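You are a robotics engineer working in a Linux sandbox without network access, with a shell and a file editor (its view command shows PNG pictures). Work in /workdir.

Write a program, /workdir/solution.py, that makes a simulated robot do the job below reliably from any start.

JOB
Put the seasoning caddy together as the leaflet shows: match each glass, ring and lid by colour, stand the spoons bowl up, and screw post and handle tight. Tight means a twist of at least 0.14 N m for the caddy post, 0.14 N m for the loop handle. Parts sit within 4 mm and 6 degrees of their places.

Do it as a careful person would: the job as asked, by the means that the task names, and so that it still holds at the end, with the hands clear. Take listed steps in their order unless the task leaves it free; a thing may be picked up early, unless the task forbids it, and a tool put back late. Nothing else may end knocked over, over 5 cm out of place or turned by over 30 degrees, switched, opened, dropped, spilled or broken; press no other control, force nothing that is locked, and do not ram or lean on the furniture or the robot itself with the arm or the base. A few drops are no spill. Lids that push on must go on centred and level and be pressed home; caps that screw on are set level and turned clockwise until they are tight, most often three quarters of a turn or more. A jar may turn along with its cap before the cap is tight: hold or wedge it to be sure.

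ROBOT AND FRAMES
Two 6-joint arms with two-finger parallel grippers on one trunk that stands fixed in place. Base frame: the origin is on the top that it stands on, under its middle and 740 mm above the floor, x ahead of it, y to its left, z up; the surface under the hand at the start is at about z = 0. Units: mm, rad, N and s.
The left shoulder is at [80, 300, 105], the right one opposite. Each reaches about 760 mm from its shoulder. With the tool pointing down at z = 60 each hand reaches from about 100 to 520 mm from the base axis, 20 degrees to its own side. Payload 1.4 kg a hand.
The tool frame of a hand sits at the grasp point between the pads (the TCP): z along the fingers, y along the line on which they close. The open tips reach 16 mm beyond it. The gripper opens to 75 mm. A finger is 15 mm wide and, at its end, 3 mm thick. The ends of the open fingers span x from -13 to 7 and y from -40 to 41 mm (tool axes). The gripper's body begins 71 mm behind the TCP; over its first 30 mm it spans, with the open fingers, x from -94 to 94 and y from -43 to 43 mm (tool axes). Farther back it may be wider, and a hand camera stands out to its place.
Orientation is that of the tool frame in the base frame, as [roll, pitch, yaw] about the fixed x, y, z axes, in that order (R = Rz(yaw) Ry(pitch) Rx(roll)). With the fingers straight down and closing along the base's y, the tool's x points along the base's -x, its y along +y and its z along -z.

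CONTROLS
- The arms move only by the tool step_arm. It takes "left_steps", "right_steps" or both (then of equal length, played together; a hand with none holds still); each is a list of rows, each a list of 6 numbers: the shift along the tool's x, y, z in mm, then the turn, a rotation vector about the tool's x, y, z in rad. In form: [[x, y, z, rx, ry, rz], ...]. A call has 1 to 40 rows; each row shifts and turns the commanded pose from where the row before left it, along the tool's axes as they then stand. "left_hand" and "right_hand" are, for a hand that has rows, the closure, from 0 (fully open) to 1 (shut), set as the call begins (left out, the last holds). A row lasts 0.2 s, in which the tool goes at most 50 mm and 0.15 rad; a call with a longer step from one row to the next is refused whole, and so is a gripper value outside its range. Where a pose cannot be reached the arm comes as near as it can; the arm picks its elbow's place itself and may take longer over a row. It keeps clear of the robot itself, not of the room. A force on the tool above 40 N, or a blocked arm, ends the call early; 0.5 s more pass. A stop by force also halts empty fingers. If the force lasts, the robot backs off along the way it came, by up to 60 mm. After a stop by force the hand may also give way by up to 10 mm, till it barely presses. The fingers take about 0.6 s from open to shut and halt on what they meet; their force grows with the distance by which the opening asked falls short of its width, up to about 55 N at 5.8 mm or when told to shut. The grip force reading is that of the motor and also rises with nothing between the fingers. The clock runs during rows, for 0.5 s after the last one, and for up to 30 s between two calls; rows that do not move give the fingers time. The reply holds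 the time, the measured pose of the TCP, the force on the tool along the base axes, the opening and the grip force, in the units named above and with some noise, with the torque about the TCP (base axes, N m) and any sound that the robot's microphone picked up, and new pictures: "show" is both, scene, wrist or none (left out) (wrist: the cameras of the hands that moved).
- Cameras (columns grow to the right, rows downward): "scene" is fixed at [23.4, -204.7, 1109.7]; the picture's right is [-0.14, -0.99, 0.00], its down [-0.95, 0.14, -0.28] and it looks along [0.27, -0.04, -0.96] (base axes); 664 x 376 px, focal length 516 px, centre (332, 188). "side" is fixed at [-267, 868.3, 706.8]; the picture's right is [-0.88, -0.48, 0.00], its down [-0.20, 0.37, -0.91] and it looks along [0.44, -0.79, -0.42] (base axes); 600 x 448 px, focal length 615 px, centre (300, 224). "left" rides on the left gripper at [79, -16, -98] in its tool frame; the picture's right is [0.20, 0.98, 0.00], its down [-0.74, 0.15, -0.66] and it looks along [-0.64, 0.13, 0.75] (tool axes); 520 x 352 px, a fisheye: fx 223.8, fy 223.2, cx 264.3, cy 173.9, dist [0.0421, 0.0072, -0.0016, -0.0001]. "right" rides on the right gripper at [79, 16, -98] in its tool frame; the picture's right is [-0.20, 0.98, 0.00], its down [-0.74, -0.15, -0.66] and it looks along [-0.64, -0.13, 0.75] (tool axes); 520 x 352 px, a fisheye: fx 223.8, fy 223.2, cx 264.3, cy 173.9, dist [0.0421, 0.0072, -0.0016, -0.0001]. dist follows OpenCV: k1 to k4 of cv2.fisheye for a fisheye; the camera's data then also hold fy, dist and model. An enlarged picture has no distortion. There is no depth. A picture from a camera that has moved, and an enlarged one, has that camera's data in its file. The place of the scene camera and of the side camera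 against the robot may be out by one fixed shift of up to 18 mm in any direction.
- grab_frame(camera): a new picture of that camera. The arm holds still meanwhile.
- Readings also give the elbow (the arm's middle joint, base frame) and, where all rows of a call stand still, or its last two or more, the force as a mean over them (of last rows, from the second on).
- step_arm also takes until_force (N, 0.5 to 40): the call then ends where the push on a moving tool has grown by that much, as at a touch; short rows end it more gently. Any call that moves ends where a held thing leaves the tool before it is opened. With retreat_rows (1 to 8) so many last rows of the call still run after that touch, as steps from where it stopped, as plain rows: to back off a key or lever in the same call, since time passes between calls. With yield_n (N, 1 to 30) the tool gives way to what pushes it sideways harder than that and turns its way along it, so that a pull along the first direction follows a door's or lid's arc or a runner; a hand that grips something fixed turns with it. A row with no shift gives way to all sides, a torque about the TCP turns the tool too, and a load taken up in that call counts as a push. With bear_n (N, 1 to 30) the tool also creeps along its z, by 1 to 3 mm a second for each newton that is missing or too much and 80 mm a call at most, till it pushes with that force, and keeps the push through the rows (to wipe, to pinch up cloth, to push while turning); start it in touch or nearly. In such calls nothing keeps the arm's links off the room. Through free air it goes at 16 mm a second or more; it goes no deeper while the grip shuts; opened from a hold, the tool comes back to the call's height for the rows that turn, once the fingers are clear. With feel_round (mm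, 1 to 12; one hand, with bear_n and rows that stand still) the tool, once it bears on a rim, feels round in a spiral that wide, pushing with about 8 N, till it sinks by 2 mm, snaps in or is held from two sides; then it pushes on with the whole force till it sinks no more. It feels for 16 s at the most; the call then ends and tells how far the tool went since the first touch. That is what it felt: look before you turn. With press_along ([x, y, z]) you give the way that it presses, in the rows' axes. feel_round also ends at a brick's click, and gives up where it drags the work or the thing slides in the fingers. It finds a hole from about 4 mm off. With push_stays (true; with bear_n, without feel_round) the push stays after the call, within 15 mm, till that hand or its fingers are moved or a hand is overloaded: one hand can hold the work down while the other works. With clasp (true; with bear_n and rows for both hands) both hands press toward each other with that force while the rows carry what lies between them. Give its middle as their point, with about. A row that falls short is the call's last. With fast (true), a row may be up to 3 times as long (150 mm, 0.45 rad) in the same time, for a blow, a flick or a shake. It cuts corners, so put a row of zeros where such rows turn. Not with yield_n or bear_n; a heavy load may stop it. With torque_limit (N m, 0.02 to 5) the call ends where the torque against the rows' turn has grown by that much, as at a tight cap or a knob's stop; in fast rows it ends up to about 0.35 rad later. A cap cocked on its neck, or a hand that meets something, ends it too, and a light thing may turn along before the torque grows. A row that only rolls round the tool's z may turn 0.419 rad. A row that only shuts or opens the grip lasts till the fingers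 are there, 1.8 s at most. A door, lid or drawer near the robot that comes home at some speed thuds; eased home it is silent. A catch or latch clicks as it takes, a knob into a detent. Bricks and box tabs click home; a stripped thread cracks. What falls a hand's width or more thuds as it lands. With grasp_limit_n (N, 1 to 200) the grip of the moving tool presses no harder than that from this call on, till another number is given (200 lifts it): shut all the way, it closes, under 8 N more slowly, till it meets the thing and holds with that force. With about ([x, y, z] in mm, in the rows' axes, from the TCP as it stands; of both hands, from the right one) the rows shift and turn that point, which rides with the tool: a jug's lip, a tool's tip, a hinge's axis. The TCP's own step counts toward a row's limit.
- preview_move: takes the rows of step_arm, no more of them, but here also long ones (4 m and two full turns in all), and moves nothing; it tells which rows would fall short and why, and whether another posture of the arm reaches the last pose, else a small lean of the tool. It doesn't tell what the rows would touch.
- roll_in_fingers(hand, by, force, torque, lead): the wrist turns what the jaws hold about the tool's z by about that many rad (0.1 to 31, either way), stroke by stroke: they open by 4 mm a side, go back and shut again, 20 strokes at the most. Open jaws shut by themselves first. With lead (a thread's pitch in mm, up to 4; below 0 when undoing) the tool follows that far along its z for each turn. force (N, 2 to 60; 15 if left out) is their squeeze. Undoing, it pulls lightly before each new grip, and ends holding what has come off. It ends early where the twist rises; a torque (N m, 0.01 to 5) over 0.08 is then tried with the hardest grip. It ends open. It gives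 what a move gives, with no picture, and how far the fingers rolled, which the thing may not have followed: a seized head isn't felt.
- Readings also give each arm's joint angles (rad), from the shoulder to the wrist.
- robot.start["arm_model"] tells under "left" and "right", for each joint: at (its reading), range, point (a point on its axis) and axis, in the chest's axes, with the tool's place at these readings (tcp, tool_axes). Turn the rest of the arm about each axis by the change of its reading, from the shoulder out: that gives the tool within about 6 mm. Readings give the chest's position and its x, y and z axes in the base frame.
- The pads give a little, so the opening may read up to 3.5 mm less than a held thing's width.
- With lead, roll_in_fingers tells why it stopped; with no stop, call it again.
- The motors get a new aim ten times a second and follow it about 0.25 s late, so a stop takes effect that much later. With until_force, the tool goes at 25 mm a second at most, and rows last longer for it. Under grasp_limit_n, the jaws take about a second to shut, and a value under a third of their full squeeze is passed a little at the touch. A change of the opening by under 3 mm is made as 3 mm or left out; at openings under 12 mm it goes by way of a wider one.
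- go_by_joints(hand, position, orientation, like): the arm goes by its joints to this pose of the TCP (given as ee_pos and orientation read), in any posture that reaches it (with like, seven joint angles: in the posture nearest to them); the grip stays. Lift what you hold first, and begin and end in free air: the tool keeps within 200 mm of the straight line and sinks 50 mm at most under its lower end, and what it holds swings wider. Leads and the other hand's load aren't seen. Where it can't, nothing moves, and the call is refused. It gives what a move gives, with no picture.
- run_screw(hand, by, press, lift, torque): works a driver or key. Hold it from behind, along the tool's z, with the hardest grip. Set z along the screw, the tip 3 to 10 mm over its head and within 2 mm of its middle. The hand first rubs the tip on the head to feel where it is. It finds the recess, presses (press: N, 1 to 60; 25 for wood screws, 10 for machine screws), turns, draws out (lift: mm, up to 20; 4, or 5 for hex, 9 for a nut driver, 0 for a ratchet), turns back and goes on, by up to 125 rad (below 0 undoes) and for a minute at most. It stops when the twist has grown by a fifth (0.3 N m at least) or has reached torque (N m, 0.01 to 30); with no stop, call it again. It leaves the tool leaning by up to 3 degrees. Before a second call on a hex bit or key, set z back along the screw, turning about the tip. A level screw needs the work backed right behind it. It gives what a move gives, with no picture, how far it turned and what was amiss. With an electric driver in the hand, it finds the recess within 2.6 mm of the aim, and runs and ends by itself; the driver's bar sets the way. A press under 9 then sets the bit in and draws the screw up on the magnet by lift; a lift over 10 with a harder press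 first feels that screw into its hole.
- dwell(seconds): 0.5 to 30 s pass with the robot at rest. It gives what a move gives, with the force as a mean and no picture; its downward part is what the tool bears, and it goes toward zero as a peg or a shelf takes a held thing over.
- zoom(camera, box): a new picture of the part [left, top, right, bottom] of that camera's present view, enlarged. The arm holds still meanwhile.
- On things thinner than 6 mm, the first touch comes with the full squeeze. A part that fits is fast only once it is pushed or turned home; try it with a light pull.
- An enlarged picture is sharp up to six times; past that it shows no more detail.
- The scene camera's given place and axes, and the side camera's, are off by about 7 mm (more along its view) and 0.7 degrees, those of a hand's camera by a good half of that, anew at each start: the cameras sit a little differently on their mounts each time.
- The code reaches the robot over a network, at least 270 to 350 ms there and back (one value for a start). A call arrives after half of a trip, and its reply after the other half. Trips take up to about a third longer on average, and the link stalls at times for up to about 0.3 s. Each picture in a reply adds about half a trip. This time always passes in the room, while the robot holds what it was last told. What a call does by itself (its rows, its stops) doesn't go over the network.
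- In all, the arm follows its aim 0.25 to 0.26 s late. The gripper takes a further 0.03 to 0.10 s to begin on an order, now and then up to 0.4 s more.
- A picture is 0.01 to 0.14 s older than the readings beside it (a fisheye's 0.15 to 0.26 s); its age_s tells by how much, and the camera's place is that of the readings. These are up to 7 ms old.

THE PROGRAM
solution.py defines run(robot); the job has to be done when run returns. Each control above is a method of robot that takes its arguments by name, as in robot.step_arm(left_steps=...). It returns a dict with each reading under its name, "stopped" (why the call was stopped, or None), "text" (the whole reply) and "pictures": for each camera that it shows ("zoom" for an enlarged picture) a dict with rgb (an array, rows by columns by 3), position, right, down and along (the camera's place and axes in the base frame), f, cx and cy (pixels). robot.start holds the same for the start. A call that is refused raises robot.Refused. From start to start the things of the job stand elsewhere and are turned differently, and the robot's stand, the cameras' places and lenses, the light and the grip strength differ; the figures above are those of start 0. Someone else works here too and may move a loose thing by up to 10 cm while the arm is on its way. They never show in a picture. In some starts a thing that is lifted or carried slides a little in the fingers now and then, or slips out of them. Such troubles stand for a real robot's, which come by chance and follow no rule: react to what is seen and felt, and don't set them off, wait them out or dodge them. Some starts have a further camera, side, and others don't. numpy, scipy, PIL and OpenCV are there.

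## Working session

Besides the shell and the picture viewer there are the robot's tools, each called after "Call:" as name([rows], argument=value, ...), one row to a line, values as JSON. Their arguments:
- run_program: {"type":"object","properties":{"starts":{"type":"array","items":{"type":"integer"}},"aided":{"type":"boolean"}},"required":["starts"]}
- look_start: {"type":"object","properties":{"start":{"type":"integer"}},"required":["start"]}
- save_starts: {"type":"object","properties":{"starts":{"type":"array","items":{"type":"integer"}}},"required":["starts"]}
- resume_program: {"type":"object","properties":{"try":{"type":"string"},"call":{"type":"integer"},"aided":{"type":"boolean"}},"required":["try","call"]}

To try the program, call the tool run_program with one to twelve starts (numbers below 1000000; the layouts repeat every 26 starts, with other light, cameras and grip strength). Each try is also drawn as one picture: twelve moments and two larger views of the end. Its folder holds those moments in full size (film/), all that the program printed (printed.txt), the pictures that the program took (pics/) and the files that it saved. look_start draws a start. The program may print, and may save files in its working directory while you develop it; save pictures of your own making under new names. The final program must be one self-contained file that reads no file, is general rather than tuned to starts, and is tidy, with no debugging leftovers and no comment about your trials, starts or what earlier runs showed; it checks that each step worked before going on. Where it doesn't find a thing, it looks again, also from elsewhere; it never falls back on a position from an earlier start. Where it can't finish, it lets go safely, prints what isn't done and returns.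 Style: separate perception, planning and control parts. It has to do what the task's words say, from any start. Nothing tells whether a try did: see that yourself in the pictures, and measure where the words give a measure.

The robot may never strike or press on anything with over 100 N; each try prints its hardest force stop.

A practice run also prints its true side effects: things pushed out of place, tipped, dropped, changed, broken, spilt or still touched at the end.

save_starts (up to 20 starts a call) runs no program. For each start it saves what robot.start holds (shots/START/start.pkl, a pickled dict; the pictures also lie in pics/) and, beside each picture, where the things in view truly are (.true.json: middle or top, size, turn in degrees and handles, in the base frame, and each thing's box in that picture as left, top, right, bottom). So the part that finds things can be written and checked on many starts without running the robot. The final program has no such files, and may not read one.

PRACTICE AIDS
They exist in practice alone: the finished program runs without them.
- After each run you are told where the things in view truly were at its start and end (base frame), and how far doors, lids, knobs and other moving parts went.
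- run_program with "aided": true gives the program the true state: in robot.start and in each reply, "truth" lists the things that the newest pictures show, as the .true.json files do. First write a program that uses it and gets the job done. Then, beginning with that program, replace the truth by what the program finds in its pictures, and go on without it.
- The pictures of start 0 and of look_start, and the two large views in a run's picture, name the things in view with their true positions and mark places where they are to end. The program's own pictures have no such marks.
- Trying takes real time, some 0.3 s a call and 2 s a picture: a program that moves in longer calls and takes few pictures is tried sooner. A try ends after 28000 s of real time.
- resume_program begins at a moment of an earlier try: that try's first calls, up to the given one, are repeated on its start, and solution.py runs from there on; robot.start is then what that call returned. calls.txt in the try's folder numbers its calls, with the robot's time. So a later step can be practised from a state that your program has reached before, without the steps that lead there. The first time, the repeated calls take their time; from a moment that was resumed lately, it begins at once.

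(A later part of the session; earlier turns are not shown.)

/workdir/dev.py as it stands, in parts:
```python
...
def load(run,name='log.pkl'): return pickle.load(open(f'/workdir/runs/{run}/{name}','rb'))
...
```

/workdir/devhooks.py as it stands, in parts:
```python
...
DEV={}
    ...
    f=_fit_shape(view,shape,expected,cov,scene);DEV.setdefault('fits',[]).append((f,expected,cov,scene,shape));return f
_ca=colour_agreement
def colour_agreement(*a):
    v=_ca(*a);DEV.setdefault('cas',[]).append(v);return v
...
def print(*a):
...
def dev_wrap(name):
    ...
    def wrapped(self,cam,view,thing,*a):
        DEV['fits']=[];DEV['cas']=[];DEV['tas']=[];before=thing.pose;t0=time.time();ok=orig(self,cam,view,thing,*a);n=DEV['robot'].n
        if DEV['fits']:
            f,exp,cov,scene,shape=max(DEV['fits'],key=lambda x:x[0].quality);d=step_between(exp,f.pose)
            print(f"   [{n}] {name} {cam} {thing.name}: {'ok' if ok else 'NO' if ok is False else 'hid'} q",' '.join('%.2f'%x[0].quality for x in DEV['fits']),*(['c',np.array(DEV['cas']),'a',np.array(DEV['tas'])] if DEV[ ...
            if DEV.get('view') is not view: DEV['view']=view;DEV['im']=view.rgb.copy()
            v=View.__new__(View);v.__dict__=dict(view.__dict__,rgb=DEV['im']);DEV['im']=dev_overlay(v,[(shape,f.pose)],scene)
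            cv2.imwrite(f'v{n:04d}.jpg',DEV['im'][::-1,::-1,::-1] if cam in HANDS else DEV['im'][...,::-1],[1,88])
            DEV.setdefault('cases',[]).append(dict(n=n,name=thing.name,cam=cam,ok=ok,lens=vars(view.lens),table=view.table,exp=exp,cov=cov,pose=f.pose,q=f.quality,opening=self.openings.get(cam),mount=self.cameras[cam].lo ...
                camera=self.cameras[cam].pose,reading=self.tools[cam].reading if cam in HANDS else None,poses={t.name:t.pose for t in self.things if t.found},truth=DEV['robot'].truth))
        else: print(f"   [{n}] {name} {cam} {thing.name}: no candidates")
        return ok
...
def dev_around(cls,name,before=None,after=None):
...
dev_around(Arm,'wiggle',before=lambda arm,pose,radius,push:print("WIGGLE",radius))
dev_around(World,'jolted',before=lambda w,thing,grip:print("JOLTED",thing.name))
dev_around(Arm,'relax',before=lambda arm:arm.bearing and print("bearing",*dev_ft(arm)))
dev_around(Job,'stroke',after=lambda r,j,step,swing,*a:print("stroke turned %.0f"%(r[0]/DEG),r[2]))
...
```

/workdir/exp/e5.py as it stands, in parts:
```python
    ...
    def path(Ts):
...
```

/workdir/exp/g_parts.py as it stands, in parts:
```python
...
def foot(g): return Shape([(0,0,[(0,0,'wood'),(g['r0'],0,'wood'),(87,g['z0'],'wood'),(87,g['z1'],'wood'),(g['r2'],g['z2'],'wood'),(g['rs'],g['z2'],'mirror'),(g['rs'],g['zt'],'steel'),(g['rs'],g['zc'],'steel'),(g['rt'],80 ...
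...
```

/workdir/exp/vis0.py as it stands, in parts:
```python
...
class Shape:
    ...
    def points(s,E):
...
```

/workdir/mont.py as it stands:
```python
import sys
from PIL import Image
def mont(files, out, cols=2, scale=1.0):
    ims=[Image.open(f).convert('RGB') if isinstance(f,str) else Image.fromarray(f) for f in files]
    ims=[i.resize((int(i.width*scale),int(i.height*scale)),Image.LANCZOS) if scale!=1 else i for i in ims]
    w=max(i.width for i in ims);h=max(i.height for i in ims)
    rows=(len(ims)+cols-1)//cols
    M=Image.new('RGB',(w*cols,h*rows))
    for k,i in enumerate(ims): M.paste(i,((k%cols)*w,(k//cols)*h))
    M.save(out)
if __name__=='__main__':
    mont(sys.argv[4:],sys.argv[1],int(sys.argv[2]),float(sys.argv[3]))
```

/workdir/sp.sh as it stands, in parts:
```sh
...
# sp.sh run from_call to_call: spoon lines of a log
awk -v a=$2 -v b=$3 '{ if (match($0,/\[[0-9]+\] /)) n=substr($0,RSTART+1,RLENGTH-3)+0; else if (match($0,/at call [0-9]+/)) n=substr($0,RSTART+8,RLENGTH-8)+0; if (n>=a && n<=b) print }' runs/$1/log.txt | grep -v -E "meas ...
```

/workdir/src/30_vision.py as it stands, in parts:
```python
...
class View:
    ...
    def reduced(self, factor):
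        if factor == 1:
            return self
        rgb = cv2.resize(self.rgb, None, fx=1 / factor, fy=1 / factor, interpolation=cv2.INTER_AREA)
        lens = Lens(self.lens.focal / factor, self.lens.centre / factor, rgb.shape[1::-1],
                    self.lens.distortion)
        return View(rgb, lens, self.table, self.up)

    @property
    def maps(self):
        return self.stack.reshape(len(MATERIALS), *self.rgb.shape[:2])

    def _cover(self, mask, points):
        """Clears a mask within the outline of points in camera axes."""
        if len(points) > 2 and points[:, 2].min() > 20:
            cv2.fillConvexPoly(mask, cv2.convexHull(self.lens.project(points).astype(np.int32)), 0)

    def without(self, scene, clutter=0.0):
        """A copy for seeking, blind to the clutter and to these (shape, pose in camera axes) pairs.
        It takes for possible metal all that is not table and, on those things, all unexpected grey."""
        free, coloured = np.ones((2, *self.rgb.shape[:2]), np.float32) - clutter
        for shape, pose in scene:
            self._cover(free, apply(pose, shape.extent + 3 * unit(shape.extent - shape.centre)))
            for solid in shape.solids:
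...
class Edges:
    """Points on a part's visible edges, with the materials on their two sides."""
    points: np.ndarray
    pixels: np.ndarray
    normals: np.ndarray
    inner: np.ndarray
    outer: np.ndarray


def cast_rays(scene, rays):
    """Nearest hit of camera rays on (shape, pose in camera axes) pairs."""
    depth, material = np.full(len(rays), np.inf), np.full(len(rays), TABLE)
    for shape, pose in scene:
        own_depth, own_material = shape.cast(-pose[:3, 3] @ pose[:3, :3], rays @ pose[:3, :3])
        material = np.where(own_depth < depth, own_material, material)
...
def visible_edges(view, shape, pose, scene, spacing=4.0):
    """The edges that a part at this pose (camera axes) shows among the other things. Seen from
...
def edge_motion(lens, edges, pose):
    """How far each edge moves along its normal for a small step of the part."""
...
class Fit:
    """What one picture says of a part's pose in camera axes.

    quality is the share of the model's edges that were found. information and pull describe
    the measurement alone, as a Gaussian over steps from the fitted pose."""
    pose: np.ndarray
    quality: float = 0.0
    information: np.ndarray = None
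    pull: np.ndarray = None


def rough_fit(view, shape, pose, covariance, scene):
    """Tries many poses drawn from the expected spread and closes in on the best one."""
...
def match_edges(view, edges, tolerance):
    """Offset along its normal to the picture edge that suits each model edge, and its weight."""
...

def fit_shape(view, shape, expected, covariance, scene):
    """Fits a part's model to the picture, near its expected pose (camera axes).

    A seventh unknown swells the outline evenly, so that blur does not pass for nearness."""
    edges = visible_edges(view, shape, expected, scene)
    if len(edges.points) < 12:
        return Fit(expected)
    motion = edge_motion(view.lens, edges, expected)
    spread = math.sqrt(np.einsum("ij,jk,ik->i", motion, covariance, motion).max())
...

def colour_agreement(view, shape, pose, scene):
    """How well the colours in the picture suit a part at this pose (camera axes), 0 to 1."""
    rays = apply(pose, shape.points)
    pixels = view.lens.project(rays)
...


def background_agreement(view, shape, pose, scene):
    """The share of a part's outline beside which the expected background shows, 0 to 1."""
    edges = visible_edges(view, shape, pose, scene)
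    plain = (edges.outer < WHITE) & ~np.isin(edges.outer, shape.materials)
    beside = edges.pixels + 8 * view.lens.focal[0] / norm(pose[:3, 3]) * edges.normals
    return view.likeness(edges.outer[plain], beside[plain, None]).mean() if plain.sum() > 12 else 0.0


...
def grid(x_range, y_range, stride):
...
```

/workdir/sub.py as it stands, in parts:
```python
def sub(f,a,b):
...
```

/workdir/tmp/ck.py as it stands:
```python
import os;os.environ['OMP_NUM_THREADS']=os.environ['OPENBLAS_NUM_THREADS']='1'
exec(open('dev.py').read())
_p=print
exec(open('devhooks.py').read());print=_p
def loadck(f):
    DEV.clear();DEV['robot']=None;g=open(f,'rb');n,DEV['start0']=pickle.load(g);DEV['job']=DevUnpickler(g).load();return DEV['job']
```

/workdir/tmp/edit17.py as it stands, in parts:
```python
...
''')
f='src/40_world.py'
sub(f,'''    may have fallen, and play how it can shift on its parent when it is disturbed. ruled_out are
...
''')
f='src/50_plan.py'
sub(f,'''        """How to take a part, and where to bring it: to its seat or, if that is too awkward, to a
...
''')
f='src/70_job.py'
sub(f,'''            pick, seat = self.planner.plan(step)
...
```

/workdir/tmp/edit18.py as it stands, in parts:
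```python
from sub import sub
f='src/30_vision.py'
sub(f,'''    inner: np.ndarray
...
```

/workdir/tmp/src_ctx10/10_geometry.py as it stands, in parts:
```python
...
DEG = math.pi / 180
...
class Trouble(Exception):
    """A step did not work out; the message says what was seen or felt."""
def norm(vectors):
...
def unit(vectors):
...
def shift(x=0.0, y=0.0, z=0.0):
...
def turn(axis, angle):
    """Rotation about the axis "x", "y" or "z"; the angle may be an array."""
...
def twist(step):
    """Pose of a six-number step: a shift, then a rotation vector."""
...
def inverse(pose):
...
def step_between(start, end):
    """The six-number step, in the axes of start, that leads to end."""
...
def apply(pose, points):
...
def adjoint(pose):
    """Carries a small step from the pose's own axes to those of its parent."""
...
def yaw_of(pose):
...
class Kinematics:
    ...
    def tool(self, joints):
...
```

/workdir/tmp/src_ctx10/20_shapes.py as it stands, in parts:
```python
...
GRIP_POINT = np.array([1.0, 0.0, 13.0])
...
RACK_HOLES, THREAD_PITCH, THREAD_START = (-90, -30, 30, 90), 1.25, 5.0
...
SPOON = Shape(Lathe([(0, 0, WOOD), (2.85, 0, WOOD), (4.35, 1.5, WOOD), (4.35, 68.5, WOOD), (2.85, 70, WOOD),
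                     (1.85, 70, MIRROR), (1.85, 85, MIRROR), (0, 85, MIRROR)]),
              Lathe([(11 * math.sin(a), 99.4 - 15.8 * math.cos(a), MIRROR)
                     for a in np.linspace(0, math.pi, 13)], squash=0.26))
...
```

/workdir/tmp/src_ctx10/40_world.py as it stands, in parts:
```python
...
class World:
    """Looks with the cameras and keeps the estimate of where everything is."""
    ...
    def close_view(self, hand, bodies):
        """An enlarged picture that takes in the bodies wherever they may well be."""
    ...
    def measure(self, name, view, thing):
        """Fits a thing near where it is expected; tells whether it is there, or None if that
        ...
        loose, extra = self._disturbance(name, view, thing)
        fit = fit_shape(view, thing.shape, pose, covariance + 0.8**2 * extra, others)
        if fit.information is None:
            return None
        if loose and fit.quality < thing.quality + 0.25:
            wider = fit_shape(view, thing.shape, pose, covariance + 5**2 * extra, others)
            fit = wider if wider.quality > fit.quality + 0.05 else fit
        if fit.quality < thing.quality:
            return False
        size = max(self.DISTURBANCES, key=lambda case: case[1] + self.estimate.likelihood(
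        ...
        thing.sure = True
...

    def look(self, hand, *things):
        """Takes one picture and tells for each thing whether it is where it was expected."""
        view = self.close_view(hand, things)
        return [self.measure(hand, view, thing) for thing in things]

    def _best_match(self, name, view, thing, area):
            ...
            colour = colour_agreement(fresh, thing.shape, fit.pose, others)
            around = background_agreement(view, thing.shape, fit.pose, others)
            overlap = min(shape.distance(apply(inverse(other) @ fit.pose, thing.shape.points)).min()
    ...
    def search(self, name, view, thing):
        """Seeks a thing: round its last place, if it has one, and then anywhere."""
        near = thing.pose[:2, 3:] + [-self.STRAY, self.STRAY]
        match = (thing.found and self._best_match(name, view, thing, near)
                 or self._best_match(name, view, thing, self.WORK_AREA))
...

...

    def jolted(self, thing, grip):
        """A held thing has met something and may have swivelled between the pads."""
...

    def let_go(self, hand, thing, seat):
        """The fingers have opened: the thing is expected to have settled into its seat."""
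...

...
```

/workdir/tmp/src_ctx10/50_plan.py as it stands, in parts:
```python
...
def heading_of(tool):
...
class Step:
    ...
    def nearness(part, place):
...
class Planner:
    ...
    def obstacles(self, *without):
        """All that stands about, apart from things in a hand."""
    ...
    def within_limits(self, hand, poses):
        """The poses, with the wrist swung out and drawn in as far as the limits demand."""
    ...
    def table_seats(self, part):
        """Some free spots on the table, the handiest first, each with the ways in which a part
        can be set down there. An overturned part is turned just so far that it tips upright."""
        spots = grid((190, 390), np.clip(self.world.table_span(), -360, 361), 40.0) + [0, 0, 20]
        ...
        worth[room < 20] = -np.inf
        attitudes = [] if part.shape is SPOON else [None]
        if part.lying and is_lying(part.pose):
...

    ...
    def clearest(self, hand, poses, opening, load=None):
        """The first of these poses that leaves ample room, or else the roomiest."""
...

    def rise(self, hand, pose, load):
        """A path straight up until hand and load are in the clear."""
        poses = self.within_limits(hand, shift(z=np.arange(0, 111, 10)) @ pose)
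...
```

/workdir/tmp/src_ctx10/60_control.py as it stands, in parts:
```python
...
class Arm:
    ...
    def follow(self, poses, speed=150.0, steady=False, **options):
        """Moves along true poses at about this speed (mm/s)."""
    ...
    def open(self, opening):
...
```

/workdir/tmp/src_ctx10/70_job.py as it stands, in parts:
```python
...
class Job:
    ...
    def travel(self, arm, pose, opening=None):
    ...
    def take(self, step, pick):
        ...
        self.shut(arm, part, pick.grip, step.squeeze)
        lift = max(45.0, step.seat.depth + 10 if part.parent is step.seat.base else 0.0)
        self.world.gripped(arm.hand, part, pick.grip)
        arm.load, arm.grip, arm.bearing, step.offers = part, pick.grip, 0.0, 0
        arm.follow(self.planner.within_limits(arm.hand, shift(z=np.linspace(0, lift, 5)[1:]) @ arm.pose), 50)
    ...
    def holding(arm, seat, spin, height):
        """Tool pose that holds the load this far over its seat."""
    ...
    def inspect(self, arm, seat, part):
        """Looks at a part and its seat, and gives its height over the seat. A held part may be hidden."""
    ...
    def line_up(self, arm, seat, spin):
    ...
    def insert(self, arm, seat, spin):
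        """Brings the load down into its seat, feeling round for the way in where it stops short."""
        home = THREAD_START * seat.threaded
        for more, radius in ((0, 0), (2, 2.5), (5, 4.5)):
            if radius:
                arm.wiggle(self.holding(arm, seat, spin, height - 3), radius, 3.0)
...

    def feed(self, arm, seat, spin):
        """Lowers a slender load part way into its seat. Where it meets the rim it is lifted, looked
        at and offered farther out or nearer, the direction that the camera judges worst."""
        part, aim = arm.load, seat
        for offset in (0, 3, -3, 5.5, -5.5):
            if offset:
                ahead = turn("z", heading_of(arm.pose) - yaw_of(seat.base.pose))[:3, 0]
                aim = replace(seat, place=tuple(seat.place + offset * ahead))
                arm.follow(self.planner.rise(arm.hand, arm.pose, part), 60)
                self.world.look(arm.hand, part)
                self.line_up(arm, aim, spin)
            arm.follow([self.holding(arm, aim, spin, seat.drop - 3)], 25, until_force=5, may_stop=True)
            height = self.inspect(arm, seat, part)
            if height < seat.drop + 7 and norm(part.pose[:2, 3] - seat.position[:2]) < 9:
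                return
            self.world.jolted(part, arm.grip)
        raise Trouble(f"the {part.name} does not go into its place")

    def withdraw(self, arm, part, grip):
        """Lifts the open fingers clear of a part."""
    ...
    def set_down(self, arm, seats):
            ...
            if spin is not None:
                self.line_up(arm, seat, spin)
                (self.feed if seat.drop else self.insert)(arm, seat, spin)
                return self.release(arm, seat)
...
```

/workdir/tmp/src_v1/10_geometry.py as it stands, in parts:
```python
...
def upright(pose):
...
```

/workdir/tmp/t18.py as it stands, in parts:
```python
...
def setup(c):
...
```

```bash
cd /workdir && cat tmp/t21.py; cat exp/flip.py | head -30; cat tmp/mock.py | head -80
```

```text
exec(open('tmp/t18.py').read().split("if __name__")[0])
fit_shape=_fit_shape
cs=[c for c in pickle.load(open('tmp/spooncases.pkl','rb')) if not(c['run'].endswith('30_start30') and c['n']>730) and not(c['run'].endswith('29_start35') and c['n']>705)]
SC=((0,0),(3,0),(-3,0),(7,0),(-7,0),(11,0),(-11,0),(0,3))
def one(c):
    global BLEND
    view,others=setup(c);tool=inverse(c['mount']);local=inverse(tool)@c['ref'];pinch=apply(local,[0,0,65])
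    e=visible_edges(view,SPOON,c['ref'],others);end=(e.points[:,2]<1.4).sum()
    if end<1 and not c['after'] and c['n']%5: return None
    carry=adjoint(inverse(local)@shift(*pinch));mk=lambda v:carry@np.diag(np.square(v))@carry.T
    out=[]
    for sw,slide in SC:
        exp=tool@shift(*pinch)@turn('y',sw*DEG)@shift(*-pinch)@local@shift(z=slide)
        sight,dist=np.r_[inverse(exp)[:3,3],0,0,0],norm(exp[:3,3])
        cov=mk([.5,.15,.4,.25*DEG,.7*DEG,0])+spread(0,yaw=1.5*DEG)+0.003**2*np.outer(sight,sight)+spread(0.0007*dist,slant=.001*DEG*dist)
        extra=mk([.8,.1,1.2,.3*DEG,1.5*DEG,0])+spread(0,yaw=.5*DEG);jolt=mk([.2,0,.8,0,6*DEG,0])
        fits=[]
        for BLEND,C in ((0,.64*extra),(0,25*extra),(1,25*extra),(0,jolt),(.5,jolt),(1,jolt)):
            fit=fit_shape(view,SPOON,exp,cov+C,others)
            if fit.information is None: fits.append((0,0,9,9,0,0,0));continue
            def weigh(C):
                pull=fit.pull+fit.information@step_between(exp,fit.pose);after=np.linalg.inv(np.linalg.inv(C)+fit.information)
                return after@pull,.5*(pull@after@pull-np.linalg.slogdet(np.eye(6)+C@fit.information)[1])
            errs=[]
            for X in (extra,jolt/16):
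                size=max(World.DISTURBANCES,key=lambda k:k[1]+weigh(cov+k[0]**2*X)[1])[0]
                errs.append(norm((inverse(c['ref'])@exp@twist(weigh(cov+size**2*X)[0]))[:2,3]))
            fits.append((fit.quality,fit.merit,*errs,*ENDS))
        out.append(fits)
    return out,'rack' if c['first'] else 'hidden' if end<1 else 'close' if c['after'] else 'wide',c['run'][5:]+':%d'%c['n']
if __name__=='__main__':
    with Pool(2) as p: R=[r for r in p.map(one,cs,1) if r]
    pickle.dump(R,open('tmp/t21.pkl','wb'))
def overturn(job,step,side):
    w=job.world;pl=job.planner;p=step.part
    hand='right' if p.pose[1,3]<0 else 'left';base=KINEMATICS[hand].base
    spots=grid((120,420),(-520,521),15.)+[0,0,20];room=gaps(spots[:,None],40.,pl.obstacles(p)+ROBOT_PARTS,70.);out=norm(spots[:,:2]-base[:2])
    spot=spots[(room-1.0*np.abs(out-215)).argmax()]*[1,1,0];seat=Seat(None,tuple(spot),0.,ON_TABLE,(),tolerance=5.)
    pk=pl.pick(step,p.pose,seat);arm=job.take(step,pk);job.set_down(arm,[seat])
    g=step.standing[0];H=pl.headings(hand,spot);c=pl.stances(hand,g.place(p.pose),H,g.pick_opening,(0,20,45),pl.obstacles(p))
    row=np.flatnonzero(np.isfinite(c.min(1)))[0];row=max(row,2);pk=Pick(hand,g,H[c[row].argmin()],pl.TILTS[row]);arm=job.take(step,pk)
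    spot=spots[(room-.5*np.abs(out-330)).argmax()]*[1,1,0];tilt=pk.tilt+104*DEG
    for z in range(30,120,5):
        pose=grip_pose(spot+[0,0,z],KINEMATICS[hand].bearing(spot)+side,tilt)
        if pl.clearance(hand,pose[None],45.,pl.obstacles(),p)[0]>6: break
    job.travel(arm,pose);arm.settle([pose],5.);arm.open(60.);print('OVERTURNED',p.name,z,tilt/DEG)
    w.lose(hand,p,None);arm.load=None;step.tried=[]
def run(robot):
    job=dev_begin(robot)
    try:
        job.begin();w=job.world
        lids=sorted([s for s in job.steps if 'lid' in s.part.name],key=lambda s:norm(s.seat.base.pose[:2,3]-[200,-250]))[:2]
        for step,side in zip(lids,(0.,.8)):
            try:
                checkpoint('flip '+step.part.name);overturn(job,step,side);checkpoint('flipped');job.perform(step)
            except Trouble as t:
                print('FAILED',t);[job.stand_down(a) for a in job.arms.values()]
        job.perform(job.steps[0]);feed=job.feed
        def biased(arm,seat,spin):
            bias=BIAS.pop(0) if BIAS else 0;ahead=turn('z',heading_of(arm.pose))[:3,0];print('BIAS',bias)
            job.holding=lambda *a:shift(*bias*ahead)@Job.holding(*a)
            arm.settle([job.holding(arm,seat,spin,seat.depth+5)],.9)
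            try: feed(arm,seat,spin)
"""Kinematic mock: python3 tmp/mock.py first last [seed]; tests planning feasibility."""
import os;os.environ['OMP_NUM_THREADS']=os.environ['OPENBLAS_NUM_THREADS']='1'
exec(open('dev.py').read())
import traceback
LAY=pickle.load(open('tmp/layouts.pkl','rb'));_print=print;LOG=[]
def print(*a): LOG.append(' '.join(str(x) for x in a))
def checkpoint(l): pass
class Mock:
    class Refused(Exception): pass
    def __init__(s,start):
        s.start=start;s.pose={h:read_pose(start,h) for h in HANDS};s.open={h:75. for h in HANDS};s.clock=0;s.job=None;s.worst=99;s.note=''
    def step_arm(s,**kw):
        h='left' if 'left_steps' in kw else 'right';stopped=None;text='';job=s.job;arm=job.arms[h];poses=[]
        if h+'_hand' in kw: s.open[h]=75*(1-kw[h+'_hand'])
        for r in kw[h+'_steps']:
            s.pose[h]=s.pose[h]@twist(r);s.clock+=max(.2,norm(np.array(r[:3]))/25*('until_force' in kw));poses.append(s.pose[h])
            k=KINEMATICS[h];q=k.joints(s.pose[h])
            if np.minimum(q-k.LOW,k.HIGH-q).min()<-.003 or pose_distance(k.tool(q),s.pose[h])>1: text='out of reach'
        if kw.get(h+"_hand")==1 and arm.load is not None: s.open[h]=arm.grip.width-1
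        if 'torque_limit' in kw and s.step.part.pose[2,3]-s.step.seat.position[2]<.3:
            s.pose[h]=poses[0];poses=poses[:1];stopped='twist asked';text='now the measured'
        if s.open[h]>0 or arm.load is not None:
            k=KINEMATICS[h];true=k.tool(k.joints(np.array(poses))+arm.tool.errors[:6])
            g=job.planner.clearance(h,true,s.open[h],job.planner.obstacles(s.step.part if s.step else None)).min()
            if g<s.worst and s.step:
                s.worst=g;obs=[t for t in job.world.things if t.found and t is not (s.step.part if s.step else None) and t.chain()[-1].parent is None]
                p=true[job.planner.clearance(h,true,s.open[h],[(t.shape,t.pose) for t in obs]).argmin()];cen,rad=hand_spheres(s.open[h])
                d=[(t.shape.distance(apply(inverse(t.pose)@p,cen))-rad,t.name) for t in obs];d,name=min(d,key=lambda x:x[0].min())
                fn=[f.name for f in traceback.extract_stack() if '70_job' in f.filename][-1]
                s.note=f'({fn} {name} {cen[d.argmin()].round().astype(int)} h{heading_of(p)/DEG:.0f})' if d.min()<g+.5 else f'({fn} own)'
        s.clock+=.9
        out={'stopped':stopped,'text':text}
        for x in HANDS: out.update({x+'_ee_pos':s.pose[x][:3,3],x+'_orientation':Rotation.from_matrix(s.pose[x][:3,:3]).as_euler('xyz'),x+'_opening':s.open[x],x+'_contact_force':[0,0,0],x+'_wrist_torque':[0,0,0],x+'_finger_force':0})
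        return out
def fill(w,lay,rng,jit):
    T=lay['things'];get=lambda n:[t for t in T if n in t['name']]
    P=lambda t,yaw=0:shift(*t['centre'][:2])@turn('z',yaw)
    put=lambda th,p,par=None:w.put(th,par,p,spread(.1),ON_TABLE)
    put(w.foot,shift(*rng.normal(size=2)*jit*.3)@P(get('foot')[0]));f=get('ring frame')[0];put(w.frame,P(f,(f['yaw']+rng.normal()*jit*.3)*DEG));put(w.leaflet,lay['leaflet'])
    for c,n in dict(red='chilli',white='sugar',yellow='fish',green='vinegar').items():
        put(w.glasses[c],P(get(n)[0]));put(w.lids[c],P(get(c+' lid')[0]))
    a,b=(np.array(get(n)[0]['centre'][:2]) for n in ('post','handle'));put(w.stand,shift(*(a+b)/2)@turn('z',math.atan2(*(b-a)[::-1])))
    S=sorted(get('spoon'),key=lambda t:t['centre'][0]);a,b=(np.array(S[k]['centre'][:2]) for k in (0,3));put(w.rack,shift(*(a+b)/2)@turn('z',math.atan2(*(b-a)[::-1])))
    w.seek('scene',None)
def nudge(job,thing,rng,far=100):
    w=job.world
    for _ in range(50):
        d=rng.uniform(30,far);a=rng.uniform(0,6.3);p=shift(d*math.cos(a),d*math.sin(a))@thing.pose
        if p[0,3]>60 and gaps(apply(p,thing.shape.points)[None],0.,job.planner.obstacles(*[t for t in w.things if thing in t.chain()])+ROBOT_PARTS)[0]>12:
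            thing.local=p;return
def trial(s,seed,mode=''):
    rng=np.random.default_rng(seed*100+s);r=Mock(pickle.load(open(f'shots/{s}/start.pkl','rb')));job=r.job=Job(r);w=job.world;r.step=None
    def look(h,*t):
        r.clock+=.6
        for x in t: x.sure=True
        return [True]*len(t)
    w.look=look;w.calibrate_camera=lambda h:True
    for t in w.tools.values(): t.errors[:6]=rng.normal(size=6)*Tool.OFFSET_SPREAD*.8*(seed>0)
    done=[]
    def survey(name="scene"):
        if not done: fill(w,LAY[s],rng,20*(seed>0));done.append(1)
    w.survey=survey
    def shut(arm,part,grip,sq): arm.close(sq);r.open[arm.hand]=grip.width-1;arm._step([arm.STILL],arm.command)
    job.shut=shut
    for a in job.arms.values():
        a.press=lambda pose,f,a=a:a.follow([pose],25.,until_force=f)
        a.STIFFNESS=1e9;a.FRICTION_BAND=a.FRICTION_BAND*0
    w.identify=lambda h,t:look(h,t)[0]
    job.begin();line=[];ok=True
    for step in job.steps:
        r.step=step;r.worst=99;n=len(LOG);t0=time.time();p=step.part
        if 'n' in mode and p.parent is None and rng.random()<.5: nudge(job,p,rng)
        if 'f' in mode and p.lying:
            old=p.pose
            for _ in range(200):
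                c=old[:2,3]+rng.uniform(0,.8)*(w.foot.pose[:2,3]-old[:2,3])+rng.normal(size=2)*30
                q=shift(*c)@turn('z',rng.uniform(0,6.3))@p.slanted(p.lying)
                if gaps(apply(q,p.shape.points)[None],0.,job.planner.obstacles(p)+ROBOT_PARTS)[0]>10: w.put(p,None,q,spread(.1),ON_TABLE);p.sure=False;break
        try: job.perform(step)
        except Exception as e: LOG.append(traceback.format_exc() if not isinstance(e,Trouble) else 'FAIL '+str(e));ok=False
```

```bash
cd /workdir && python3 tmp/t24.py | cut -c1-220; cat sub.py; cat dev.py | head -20; cat build.py
```

```text
q 0.002    close8 wrong [0 0 1 0 1 1 1 1] none 1    wide21 wrong [0 2 3 2 3 4 5 3] none 1
q 0.008    close8 wrong [0 0 0 0 0 1 1 0] none 1    wide21 wrong [0 2 3 2 4 4 6 4] none 1
merit 0.002    close8 wrong [0 0 0 0 0 0 0 0] none 1    wide21 wrong [0 2 4 2 1 3 5 5] none 1
merit 0.008    close8 wrong [0 0 0 0 0 0 0 0] none 1    wide21 wrong [0 2 3 2 1 3 5 6] none 1
merit+end 0.002    close8 wrong [0 0 0 0 0 0 0 0] none 1    wide21 wrong [0 2 4 1 1 3 5 3] none 1
merit+end 0.008    close8 wrong [0 0 0 0 0 0 0 0] none 1    wide21 wrong [0 2 4 1 2 3 5 3] none 1
def sub(f,a,b):
    s=open(f).read();assert s.count(a)==1,(f,a,s.count(a));open(f,'w').write(s.replace(a,b))
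import pickle,glob,time,sys,json
from mont import mont
def loadsrc(g,upto='99'):
    for f in sorted(glob.glob('/workdir/src/*.py')):
        if f.split('/')[-1][:2]<=upto: exec(compile(open(f).read(),f,'exec'),g)
def load(run,name='log.pkl'): return pickle.load(open(f'/workdir/runs/{run}/{name}','rb'))
loadsrc(globals())
np.set_printoptions(precision=2, suppress=True, linewidth=170)
def truth(r,name): return [t for t in r['truth'] if name in t['name']]
def overlay(view,items,scene=(),scale=1,flip=False):
    im=cv2.resize(view.rgb,None,fx=scale,fy=scale,interpolation=cv2.INTER_CUBIC)
    for shape,pose in items:
        e=visible_edges(view,shape,pose,[s for s in scene if s[0] is not shape])
        if not len(e.points): continue
        o,w=match_edges(view,e,1.3)
        for p,ww,oo in zip(e.pixels,w,o): cv2.circle(im,tuple((p*scale*16-8).astype(int)),12,(255,0,255) if ww>.06 and abs(oo)<1.2 else (0,0,0),-1,cv2.LINE_AA,4)
    return im[::-1,::-1].copy() if flip else im
def mkview(p): return View(p['rgb'],Lens.of(p),table_tone(p['rgb']))
from scipy.spatial import cKDTree
def bundle(items,make,g,free,rounds=5,tol=2.5):
"""python3 build.py final | dev [exp file] [checkpoint file]"""
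import sys,glob,base64,zlib
s=''.join(open(f).read() for f in sorted(glob.glob('/workdir/src/*.py')))
if sys.argv[1]=='dev':
    s+=open('/workdir/devhooks.py').read()
    ck=[a for a in sys.argv[2:] if a.endswith('.pkl')]
    s+='RESUME=%r\n'%(base64.b64encode(zlib.compress(open(ck[0],'rb').read())).decode() if ck else None)
    s+=open(([a for a in sys.argv[2:] if a.endswith('.py')]+['/workdir/exp/full.py'])[0]).read()
open('/workdir/solution.py','w').write(s);compile(s,'solution.py','exec');print(len(s.splitlines()),'lines')
```

```bash
cd /workdir && cat > tmp/edit19.py <<'E'
from sub import sub
f='src/30_vision.py'
sub(f,'''    inner: np.ndarray
    outer: np.ndarray

''','''    inner: np.ndarray
    outer: np.ndarray

    def shares(self):
        """Weights that give edges of a rare direction, like the end of a stick, their due."""
        weights = 1 / (np.exp(8 * (self.normals @ self.normals.T - 1)).mean(axis=1) + 0.03)
        return weights / weights.sum()

''')
sub(f,'''    quality is the share of the model's edges that were found. information and pull describe
    the measurement alone, as a Gaussian over steps from the fitted pose."""
    pose: np.ndarray
    quality: float = 0.0
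    information: np.ndarray = None
    pull: np.ndarray = None
''','''    information and pull describe the measurement alone, as a Gaussian over steps from the fitted
    pose. support tells for each of the model's edges how clearly it was found, if at all."""
    pose: np.ndarray
    information: np.ndarray = None
    pull: np.ndarray = None
    edges: Edges = None
    support: np.ndarray = None

    @property
    def quality(self):
        """The share of the model's edges that were found."""
        return 0.0 if self.support is None else np.mean(self.support > 0)
''')
s=open(f).read();a=s.index('def fit_shape(');b=s.index('def colour_agreement(')
s=s[:a]+'''def fine_fit(view, shape, expected, covariance, scene, pose, tolerance):
    """Draws a model from a pose onto the picture's edges, which lie within a tolerance (pixels).

    A seventh unknown swells the outline evenly, so that blur does not pass for nearness."""
    prior = np.zeros((7, 7))
    prior[:6, :6], prior[6, 6] = np.linalg.inv(covariance), 1 / 0.35**2
    for tolerance in np.geomspace(tolerance, 1.3, 3 + int(tolerance / 2.5)):
        edges = visible_edges(view, shape, pose, scene)
        if len(edges.points) < 12:
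            return Fit(expected)
        offsets, weights = match_edges(view, edges, tolerance)
        motion = np.c_[edge_motion(view.lens, edges, pose), np.ones(len(offsets))]
        noise = (0.25 * tolerance)**2 * max(1.0, weights.sum() / 25)
        strayed, step = np.r_[step_between(expected, pose), 0], np.zeros(7)
        for _ in range(6):
            misfit = offsets - motion @ step
            weighted = motion.T * weights / (1 + (misfit / (0.4 * tolerance))**2) / noise
            step = np.linalg.solve(weighted @ motion + prior, weighted @ offsets - prior @ strayed)
        pose = pose @ twist(step[:6])
    needed = np.where((edges.inner >= STEEL) | (edges.inner == edges.outer), 0.06, 0.1)
    joint = weighted @ motion
    information = joint[:6, :6] - np.outer(joint[6, :6], joint[6, :6]) / (joint[6, 6] + prior[6, 6])
    return Fit(pose, information, weighted[:6] @ (offsets - motion @ step), edges,
               weights * (weights > needed) * (np.abs(misfit) < 1.0))


def fit_shape(view, shape, expected, covariance, scene):
    """Fits a part's model to the picture, near its expected pose (camera axes)."""
    edges = visible_edges(view, shape, expected, scene)
    if len(edges.points) < 12:
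        return Fit(expected)
    motion = edge_motion(view.lens, edges, expected)
    spread = math.sqrt(np.einsum("ij,jk,ik->i", motion, covariance, motion).max())
    pose, tolerance = expected, max(2.0, 1.5 * spread)
    if spread > 3:
        size = shape.radius * view.lens.focal[0] / norm(apply(expected, shape.centre))
        factor = int(np.clip(min(size / 45, spread / 4), 1, 4))
        pose = rough_fit(view.reduced(factor), shape, expected, covariance, scene)
        tolerance = 2.0 + 1.5 * factor
    return fine_fit(view, shape, expected, covariance, scene, pose, tolerance)


def fit_stick(view, shape, expected, covariance, scene, hinge):
    """Fits a wooden stick that may have slid, and swivelled about the y axis of a hinge. Its sides
    look much the same however it is foreshortened, so only a fit that shows its free end counts."""
    best, best_merit = Fit(expected), 0.0
    for angle, slide in itertools.product(range(-12, 13, 3), (0, -2.5, -5, 2.5)):
        pose = hinge @ turn("y", angle * DEG) @ inverse(hinge) @ expected @ shift(z=slide)
        fit = fine_fit(view, shape, pose, covariance, scene, pose, 2.5)
        if fit.quality > 0.5:
            end = (fit.edges.points[:, 2] < 1.4) & (fit.edges.outer != WOOD)
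            merit = fit.edges.shares() @ (fit.support > 0) - 0.005 * (abs(angle) + abs(slide))
            if end.sum() >= 3 and fit.support[end].mean() > 0.2 and merit > best_merit:
                best, best_merit = fit, merit
    return best


'''+s[b:]
open(f,'w').write(s)
sub(f,'''def background_agreement(view, shape, pose, scene):
    """The share of a part's outline beside which the expected background shows, 0 to 1."""
''','''def background_agreement(view, shape, pose, scene, otherwise):
    """The share of a part's outline beside which the expected background shows, 0 to 1, if enough
    of that is plain and unlike the part."""
''')
sub(f,'''if plain.sum() > 12 else 0.0''','''if plain.sum() > 12 else otherwise''')

f='src/40_world.py'
sub(f,'''    @property
    def middle(self):
''','''    @property
    def dangling(self):
        """Whether it is a spoon in a hand, which swivels between the pads at a light touch."""
        return self.held and self.shape is SPOON

    @property
    def middle(self):
''')
sub(f,'''        fit = fit_shape(view, thing.shape, pose, covariance + 0.8**2 * extra, others)
        if fit.information is None:
            return None
        if loose and fit.quality < thing.quality + 0.25:
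            wider = fit_shape(view, thing.shape, pose, covariance + 5**2 * extra, others)
            fit = wider if wider.quality > fit.quality + 0.05 else fit
        if fit.quality < thing.quality:
''','''        if thing.dangling:
            fit = fit_stick(view, thing.shape, pose, covariance + 0.5**2 * extra, others,
                            inverse(camera.local) @ shift(*GRIP_POINT))
        else:
            fit = fit_shape(view, thing.shape, pose, covariance + 0.8**2 * extra, others)
            if loose and 0 <= fit.quality < thing.quality + 0.25 and fit.information is not None:
                wider = fit_shape(view, thing.shape, pose, covariance + 5**2 * extra, others)
                fit = wider if wider.quality > fit.quality + 0.05 else fit
        if fit.information is None:
            return None
        if fit.quality < thing.quality:
''')
sub(f,"if loose and 0 <= fit.quality < thing.quality + 0.25 and fit.information is not None:","if loose and fit.information is not None and fit.quality < thing.quality + 0.25:")
sub(f,'''        """Takes one picture and tells for each thing whether it is where it was expected."""
        view = self.close_view(hand, things)
        return [self.measure(hand, view, thing) for thing in things]
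''','''        """Takes one picture and tells for each thing whether it is where it was expected. A dangling
        thing is measured only in a picture of its own."""
        view = self.close_view(hand, things)
        return [None if thing.dangling and len(things) > 1 else self.measure(hand, view, thing)
                for thing in things]
''')
sub(f,'''background_agreement(view, thing.shape, fit.pose, others)''','''background_agreement(view, thing.shape, fit.pose, others, fit.quality - 0.2)''')
sub(f,'''        near = thing.pose[:2, 3:] + [-self.STRAY, self.STRAY]
''','''        near = np.clip(thing.pose[:2, 3:] + [-self.STRAY, self.STRAY], *np.hsplit(np.array(self.WORK_AREA), 2))
''')
s=open(f).read();a=s.index('    def jolted(');b=s.index('    def let_go(');open(f,'w').write(s[:a]+s[b:])

f='src/50_plan.py'
sub(f,'''        can be set down there. An overturned part is turned just so far that it tips upright."""''',
'''        can be set down there. An overturned part is turned just so far that it tips upright. A spoon
        hardly stands by itself, so it is stood there only to free the hand."""''')
sub(f,"attitudes = [] if part.shape is SPOON else [None]","attitudes = [] if part.shape is SPOON and not part.held else [None]")
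sub(f,'''    def rise(self, hand, pose, load):
''','''    def display(self, hand, load, seat, spin):
        """A clear pose for the load above the caddy, if possible with nothing but the table behind
        its lower end as the hand's camera sees it."""
        outward = unit((seat.position - self.world.foot.pose[:3, 3]) * [1, 1, 0])
        offsets = [out * outward + [0, 0, up] for up in (110, 135) for out in (0, 40, 80, 120)]
        poses = self.within_limits(hand, shift(*np.transpose(offsets)) @ seat.pose(spin) @ inverse(load.local))
        camera, cluttered = self.world.cameras[hand].local, []
        end = apply(inverse(camera) @ load.local, grid((-8, 9), (-8, 9), 8.0))
        for to_camera in inverse(poses @ camera):
            scene = [(shape, to_camera @ place) for shape, place in self.obstacles()]
            cluttered.append(np.isfinite(cast_rays(scene, end)[0]).any())
        return self.clearest(hand, poses[np.argsort(cluttered, kind="stable")], self.world.openings[hand], load)

    def rise(self, hand, pose, load):
''')

f='src/70_job.py'
sub(f,'''        home = THREAD_START * seat.threaded
        for more''','''        home = THREAD_START * seat.threaded
        self.line_up(arm, seat, spin)
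        for more''')
s=open(f).read();a=s.index('    def feed(');b=s.index('    def withdraw(')
s=s[:a]+'''    def feed(self, arm, seat, spin):
        """Lowers a dangling load part way into its seat, after a look at how it hangs. Where it meets
        the rim it is offered again, then nearer or farther out, the direction that the camera judges worst."""
        part = arm.load
        for offset in (0, 0, -2.5, 2.5, -5, 5):
            self.travel(arm, self.planner.display(arm.hand, part, seat, spin))
            self.world.look(arm.hand, part)
            ahead = turn("z", heading_of(self.holding(arm, seat, spin, 0)) - yaw_of(seat.base.pose))[:3, 0]
            aim = replace(seat, place=tuple(seat.place + offset * ahead))
            self.line_up(arm, aim, spin)
            arm.follow([self.holding(arm, aim, spin, seat.drop - 3)], 25, until_force=5, may_stop=True)
            if self.inspect(arm, seat, part) < seat.drop + 7:
                return
            arm.follow(self.planner.rise(arm.hand, arm.pose, part), 60)
        raise Trouble(f"the {part.name} does not go into its place")

'''+s[b:]
open(f,'w').write(s)
sub(f,'''                self.line_up(arm, seat, spin)
                (self.feed''','''                (self.feed''')
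sub(f,'''        lift = max(45.0, step.seat.depth + 10 if part.parent is step.seat.base else 0.0)
''','''        lift = max(45.0, step.seat.depth + 10 if part.parent is step.seat.base else 0.0)
        lift = 80.0 if part.parent is self.world.rack else lift
''')
f='devhooks.py'
sub(f,"dev_around(World,'jolted',before=lambda w,thing,grip:print(\"JOLTED\",thing.name))\n","dev_around(Planner,'display',after=lambda r,p,hand,load,seat,spin:print('DISPLAY',(r@load.local)[:3,3]-seat.position))\n")
sub(f,"_ca=colour_agreement\n","""_fit_stick=fit_stick
def fit_stick(view,shape,expected,cov,scene,hinge):
    f=_fit_stick(view,shape,expected,cov,scene,hinge);DEV.setdefault('fits',[]).append((f,expected,cov,scene,shape));return f
_ca=colour_agreement
""")
E
python3 -c "import sys;sys.path.insert(0,'/workdir');exec(open('tmp/edit19.py').read())" && python3 build.py final && grep -n "def lose" -A 12 src/40_world.py
```

```text
2591 lines
553:    def lose(self, hand, thing, seat):
554-        """A thing has slipped out of the fingers: into its seat, if it was over it, or onto the table."""
555-        x, y = thing.pose[:2, 3]
556-        over_seat = seat is not None and norm(seat.position[:2] - [x, y]) < 10
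557-        local = (shift(*seat.place) @ turn("z", yaw_of(thing.pose) - yaw_of(seat.base.pose)) if over_seat
558-                 else shift(x, y) @ turn("z", yaw_of(thing.pose)))
559-        self.put(thing, seat.base if over_seat else None, local,
560-                 spread(2.0, 3.0, 3 * DEG, 10 * DEG * bool(thing.yaw_range)),
561-                 seat.play if over_seat else ON_TABLE)
562-        self.tools[hand].payload, thing.sure, thing.dropped = 0.0, False, True
563-
564-    def screwed(self, thing, angle):
565-        """A thing on a thread has been turned clockwise by this angle."""
```

```bash
cd /workdir && cat > tmp/edit20.py <<'E'
from sub import sub
f='src/70_job.py'
sub(f,'''        lift = max(45.0, step.seat.depth + 10 if part.parent is step.seat.base else 0.0)
        lift = 80.0 if part.parent is self.world.rack else lift
''','''        lift = max(80.0 if part.shape is SPOON else 45.0, (step.seat.depth + 10) * (part.parent is step.seat.base))
''')
E
python3 -c "import sys;sys.path.insert(0,'/workdir');exec(open('tmp/edit20.py').read())"
cat > tmp/t26.py <<'E'
exec(open('tmp/t18.py').read().split("if __name__")[0])
fit_stick=_fit_stick
cs=[c for c in pickle.load(open('tmp/spooncases.pkl','rb')) if not(c['run'].endswith('30_start30') and c['n']>730) and not(c['run'].endswith('29_start35') and c['n']>705) and (c['after'] or c['first'])]
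def one(c):
    view,others=setup(c);tool=inverse(c['mount']);local=inverse(tool)@c['ref'];pinch=apply(local,[0,0,65])
    e=visible_edges(view,SPOON,c['ref'],others);end=e.points[:,2]<1.4
    carry=adjoint(inverse(local)@shift(*pinch));mk=lambda v:carry@np.diag(np.square(v))@carry.T
    out=[];t0=time.time()
    for sw,slide in ((0,0),(4.5,1),(-8,4)):
        exp=tool@shift(*pinch)@turn('y',sw*DEG)@shift(*-pinch)@local@shift(z=slide)
        sight,dist=np.r_[inverse(exp)[:3,3],0,0,0],norm(exp[:3,3])
        cov=mk([.5,.15,.4,.25*DEG,.7*DEG,0])+spread(0,yaw=1.5*DEG)+0.003**2*np.outer(sight,sight)+spread(0.0007*dist,slant=.001*DEG*dist)
        extra=mk([.8,.1,1.2,.3*DEG,1.5*DEG,0])+spread(0,yaw=.5*DEG)
        fit=fit_stick(view,SPOON,exp,cov+.25*extra,others,tool@shift(*GRIP_POINT))
        if fit.information is None: out.append(-1);continue
        def weigh(C):
            pull=fit.pull+fit.information@step_between(exp,fit.pose);after=np.linalg.inv(np.linalg.inv(C)+fit.information)
            return after@pull,.5*(pull@after@pull-np.linalg.slogdet(np.eye(6)+C@fit.information)[1])
        size=max(World.DISTURBANCES,key=lambda k:k[1]+weigh(cov+k[0]**2*extra)[1])[0]
        out.append(norm((inverse(c['ref'])@exp@twist(weigh(cov+size**2*extra)[0]))[:2,3]))
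    return c['run'][5:]+':%d'%c['n'],'first' if c['first'] else 'after',int(end.sum()),int((e.outer[end]==WOOD).sum()),np.round(out,1),round((time.time()-t0)/3,1)
if __name__=='__main__':
    with Pool(2) as p: R=p.map(one,cs,1)
    print(len(R),'all none',sum((r[4]<0).all() for r in R))
    for r in R:
        if (r[4]>=0).any() or r[2]>r[3]: print(*r)
E
time python3 tmp/t26.py
```

```text
62 all none 19
027_start11:42 first 4 4 [ 4.4 -1.  -1. ] 1.1
027_start11:85 after 0 0 [13. -1. -1.] 1.1
028_start29:577 first 4 4 [ 3.9  6.9 -1. ] 1.1
028_start29:648 first 0 0 [ 8.6  8.4 -1. ] 1.2
028_start37:509 first 0 0 [ 9.4  6.7 -1. ] 1.1
028_start37:531 first 0 0 [ 9.7  9.  -1. ] 1.2
028_start37:606 first 0 0 [ 5.   7.9 -1. ] 1.0
028_start37:615 after 0 0 [0.3 1.9 2.1] 1.6
028_start38:532 first 4 4 [ 3.5  4.8 -1. ] 1.1
028_start38:552 first 4 4 [-1.   5.6 -1. ] 1.2
028_start38:569 after 4 0 [0.3 0.3 0.7] 1.0
028_start38:577 after 4 0 [0.6 0.5 1.1] 1.0
029_start27:669 first 0 0 [ 7.  6. -1.] 1.3
029_start27:727 first 0 0 [ 5.4  4.9 -1. ] 1.3
029_start31:587 first 3 3 [3.4 5.2 5.1] 1.2
029_start31:604 after 3 0 [1.3 1.4 1.7] 1.2
029_start31:647 first 0 0 [ 8.   8.4 -1. ] 1.2
029_start31:672 first 0 0 [ 8.6  9.5 -1. ] 1.2
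029_start31:720 first 9 0 [0.1 0.4 1.2] 0.9
029_start32:638 first 4 4 [ 2.7  3.3 -1. ] 1.2
029_start35:557 first 0 0 [5.5 4.4 4.3] 1.1
029_start35:705 first 7 0 [0.  0.1 0.1] 0.9
030_start28:498 first 4 4 [ 5.3  6.4 -1. ] 1.1
030_start28:511 after 4 2 [1.7 3.5 1.8] 1.3
030_start28:607 first 4 4 [ 7.2  5.3 -1. ] 1.2
030_start28:680 after 0 0 [-1.   8.7 -1. ] 1.2
030_start28:715 first 0 0 [6.6 5.8 6.5] 1.1
030_start28:742 first 0 0 [ 8.   6.9 -1. ] 1.2
030_start30:559 first 4 4 [ 2.8  2.  -1. ] 1.1
030_start30:589 first 4 0 [0.2 0.  0.5] 1.0
030_start30:607 after 4 0 [0.2 0.7 0.2] 0.9
030_start30:623 after 4 0 [0.2 0.1 0.3] 0.9
030_start30:652 first 4 4 [4.5 4.9 4.5] 1.2
030_start30:680 first 3 3 [ 6.2  4.6 -1. ] 1.1
030_start30:709 first 4 4 [ 1.5  2.5 -1. ] 1.2
030_start30:730 first 2 2 [4.8 3.6 4.6] 1.1
030_start33:469 first 4 4 [ 2.2 10.8 -1. ] 1.5
030_start33:497 first 5 5 [11.8 11.7 -1. ] 1.2
030_start33:565 first 0 0 [ 8.2  7.1 -1. ] 1.1
030_start36:523 first 4 4 [0.5 1.6 4. ] 1.2
030_start36:693 first 0 0 [2.9 4.7 5.1] 1.3
030_start36:713 first 0 0 [3.2 6.  1. ] 1.3
030_start36:739 first 4 4 [ 4.3  3.9 -1. ] 1.1
real	1m50.536s
user	3m35.647s
sys	0m0.614s
```

```bash
cd /workdir && sed -i "s/DEV\['fits'\]=\[\];DEV\['cas'\]/DEV['fits']=[];DEV['cas']/" devhooks.py && time python3 tmp/t6.py 030_start36:536,539,546,551,770,776,784,725,728 2>&1 | sed -E 's/q ([0-9.]+ ){5,}/q … /; s/c \[[^]]*\] a \[[^]]*\]//' | cut -c1-200
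```

```text
     [536] search scene spoon 4: ok q …  slant 0.6 T[ 428 -389 63] y-55 t0 err[ 8.1 9.9 -0.4]
     [539] search right spoon 4: NO q …  slant 0.0 T[ 428 -389 63] y-55 t0 err[195.7 207.1 -5.5]
     [546] search scene spoon 4: ok q …  slant 1.1 T[ 428 -389 63] y-55 t0 err[ 7.7 9.3 -0.4]
     [551] search scene spoon 4: ok q …  slant 1.2 T[ 428 -389 63] y-55 t0 err[ 7.7 9.3 -0.4]
     [770] search scene spoon 4: NO q …  slant 19.4 T[ 295 -426 36] y70 t90 err[-234.1 -107.7 237.1]
     [776] search scene spoon 4: NO q …  slant 19.4 T[ 295 -426 36] y70 t90 err[-234.1 -107.7 237.1]
     [784] search scene spoon 4: NO q …  slant 19.5 T[ 295 -426 36] y70 t90 err[-232.9 -106.9 237.8]
     [725] search scene spoon 2: ok q …  slant 90.0 T[ 293 -366 4] y95 t90 err[ 6.9 6.6 -0.3]
     [728] search right spoon 2: ok q …  slant 90.8 T[ 293 -366 4] y95 t90 err[7.3 7.5 0.1]
real	0m41.448s
user	0m42.600s
sys	0m1.227s
```

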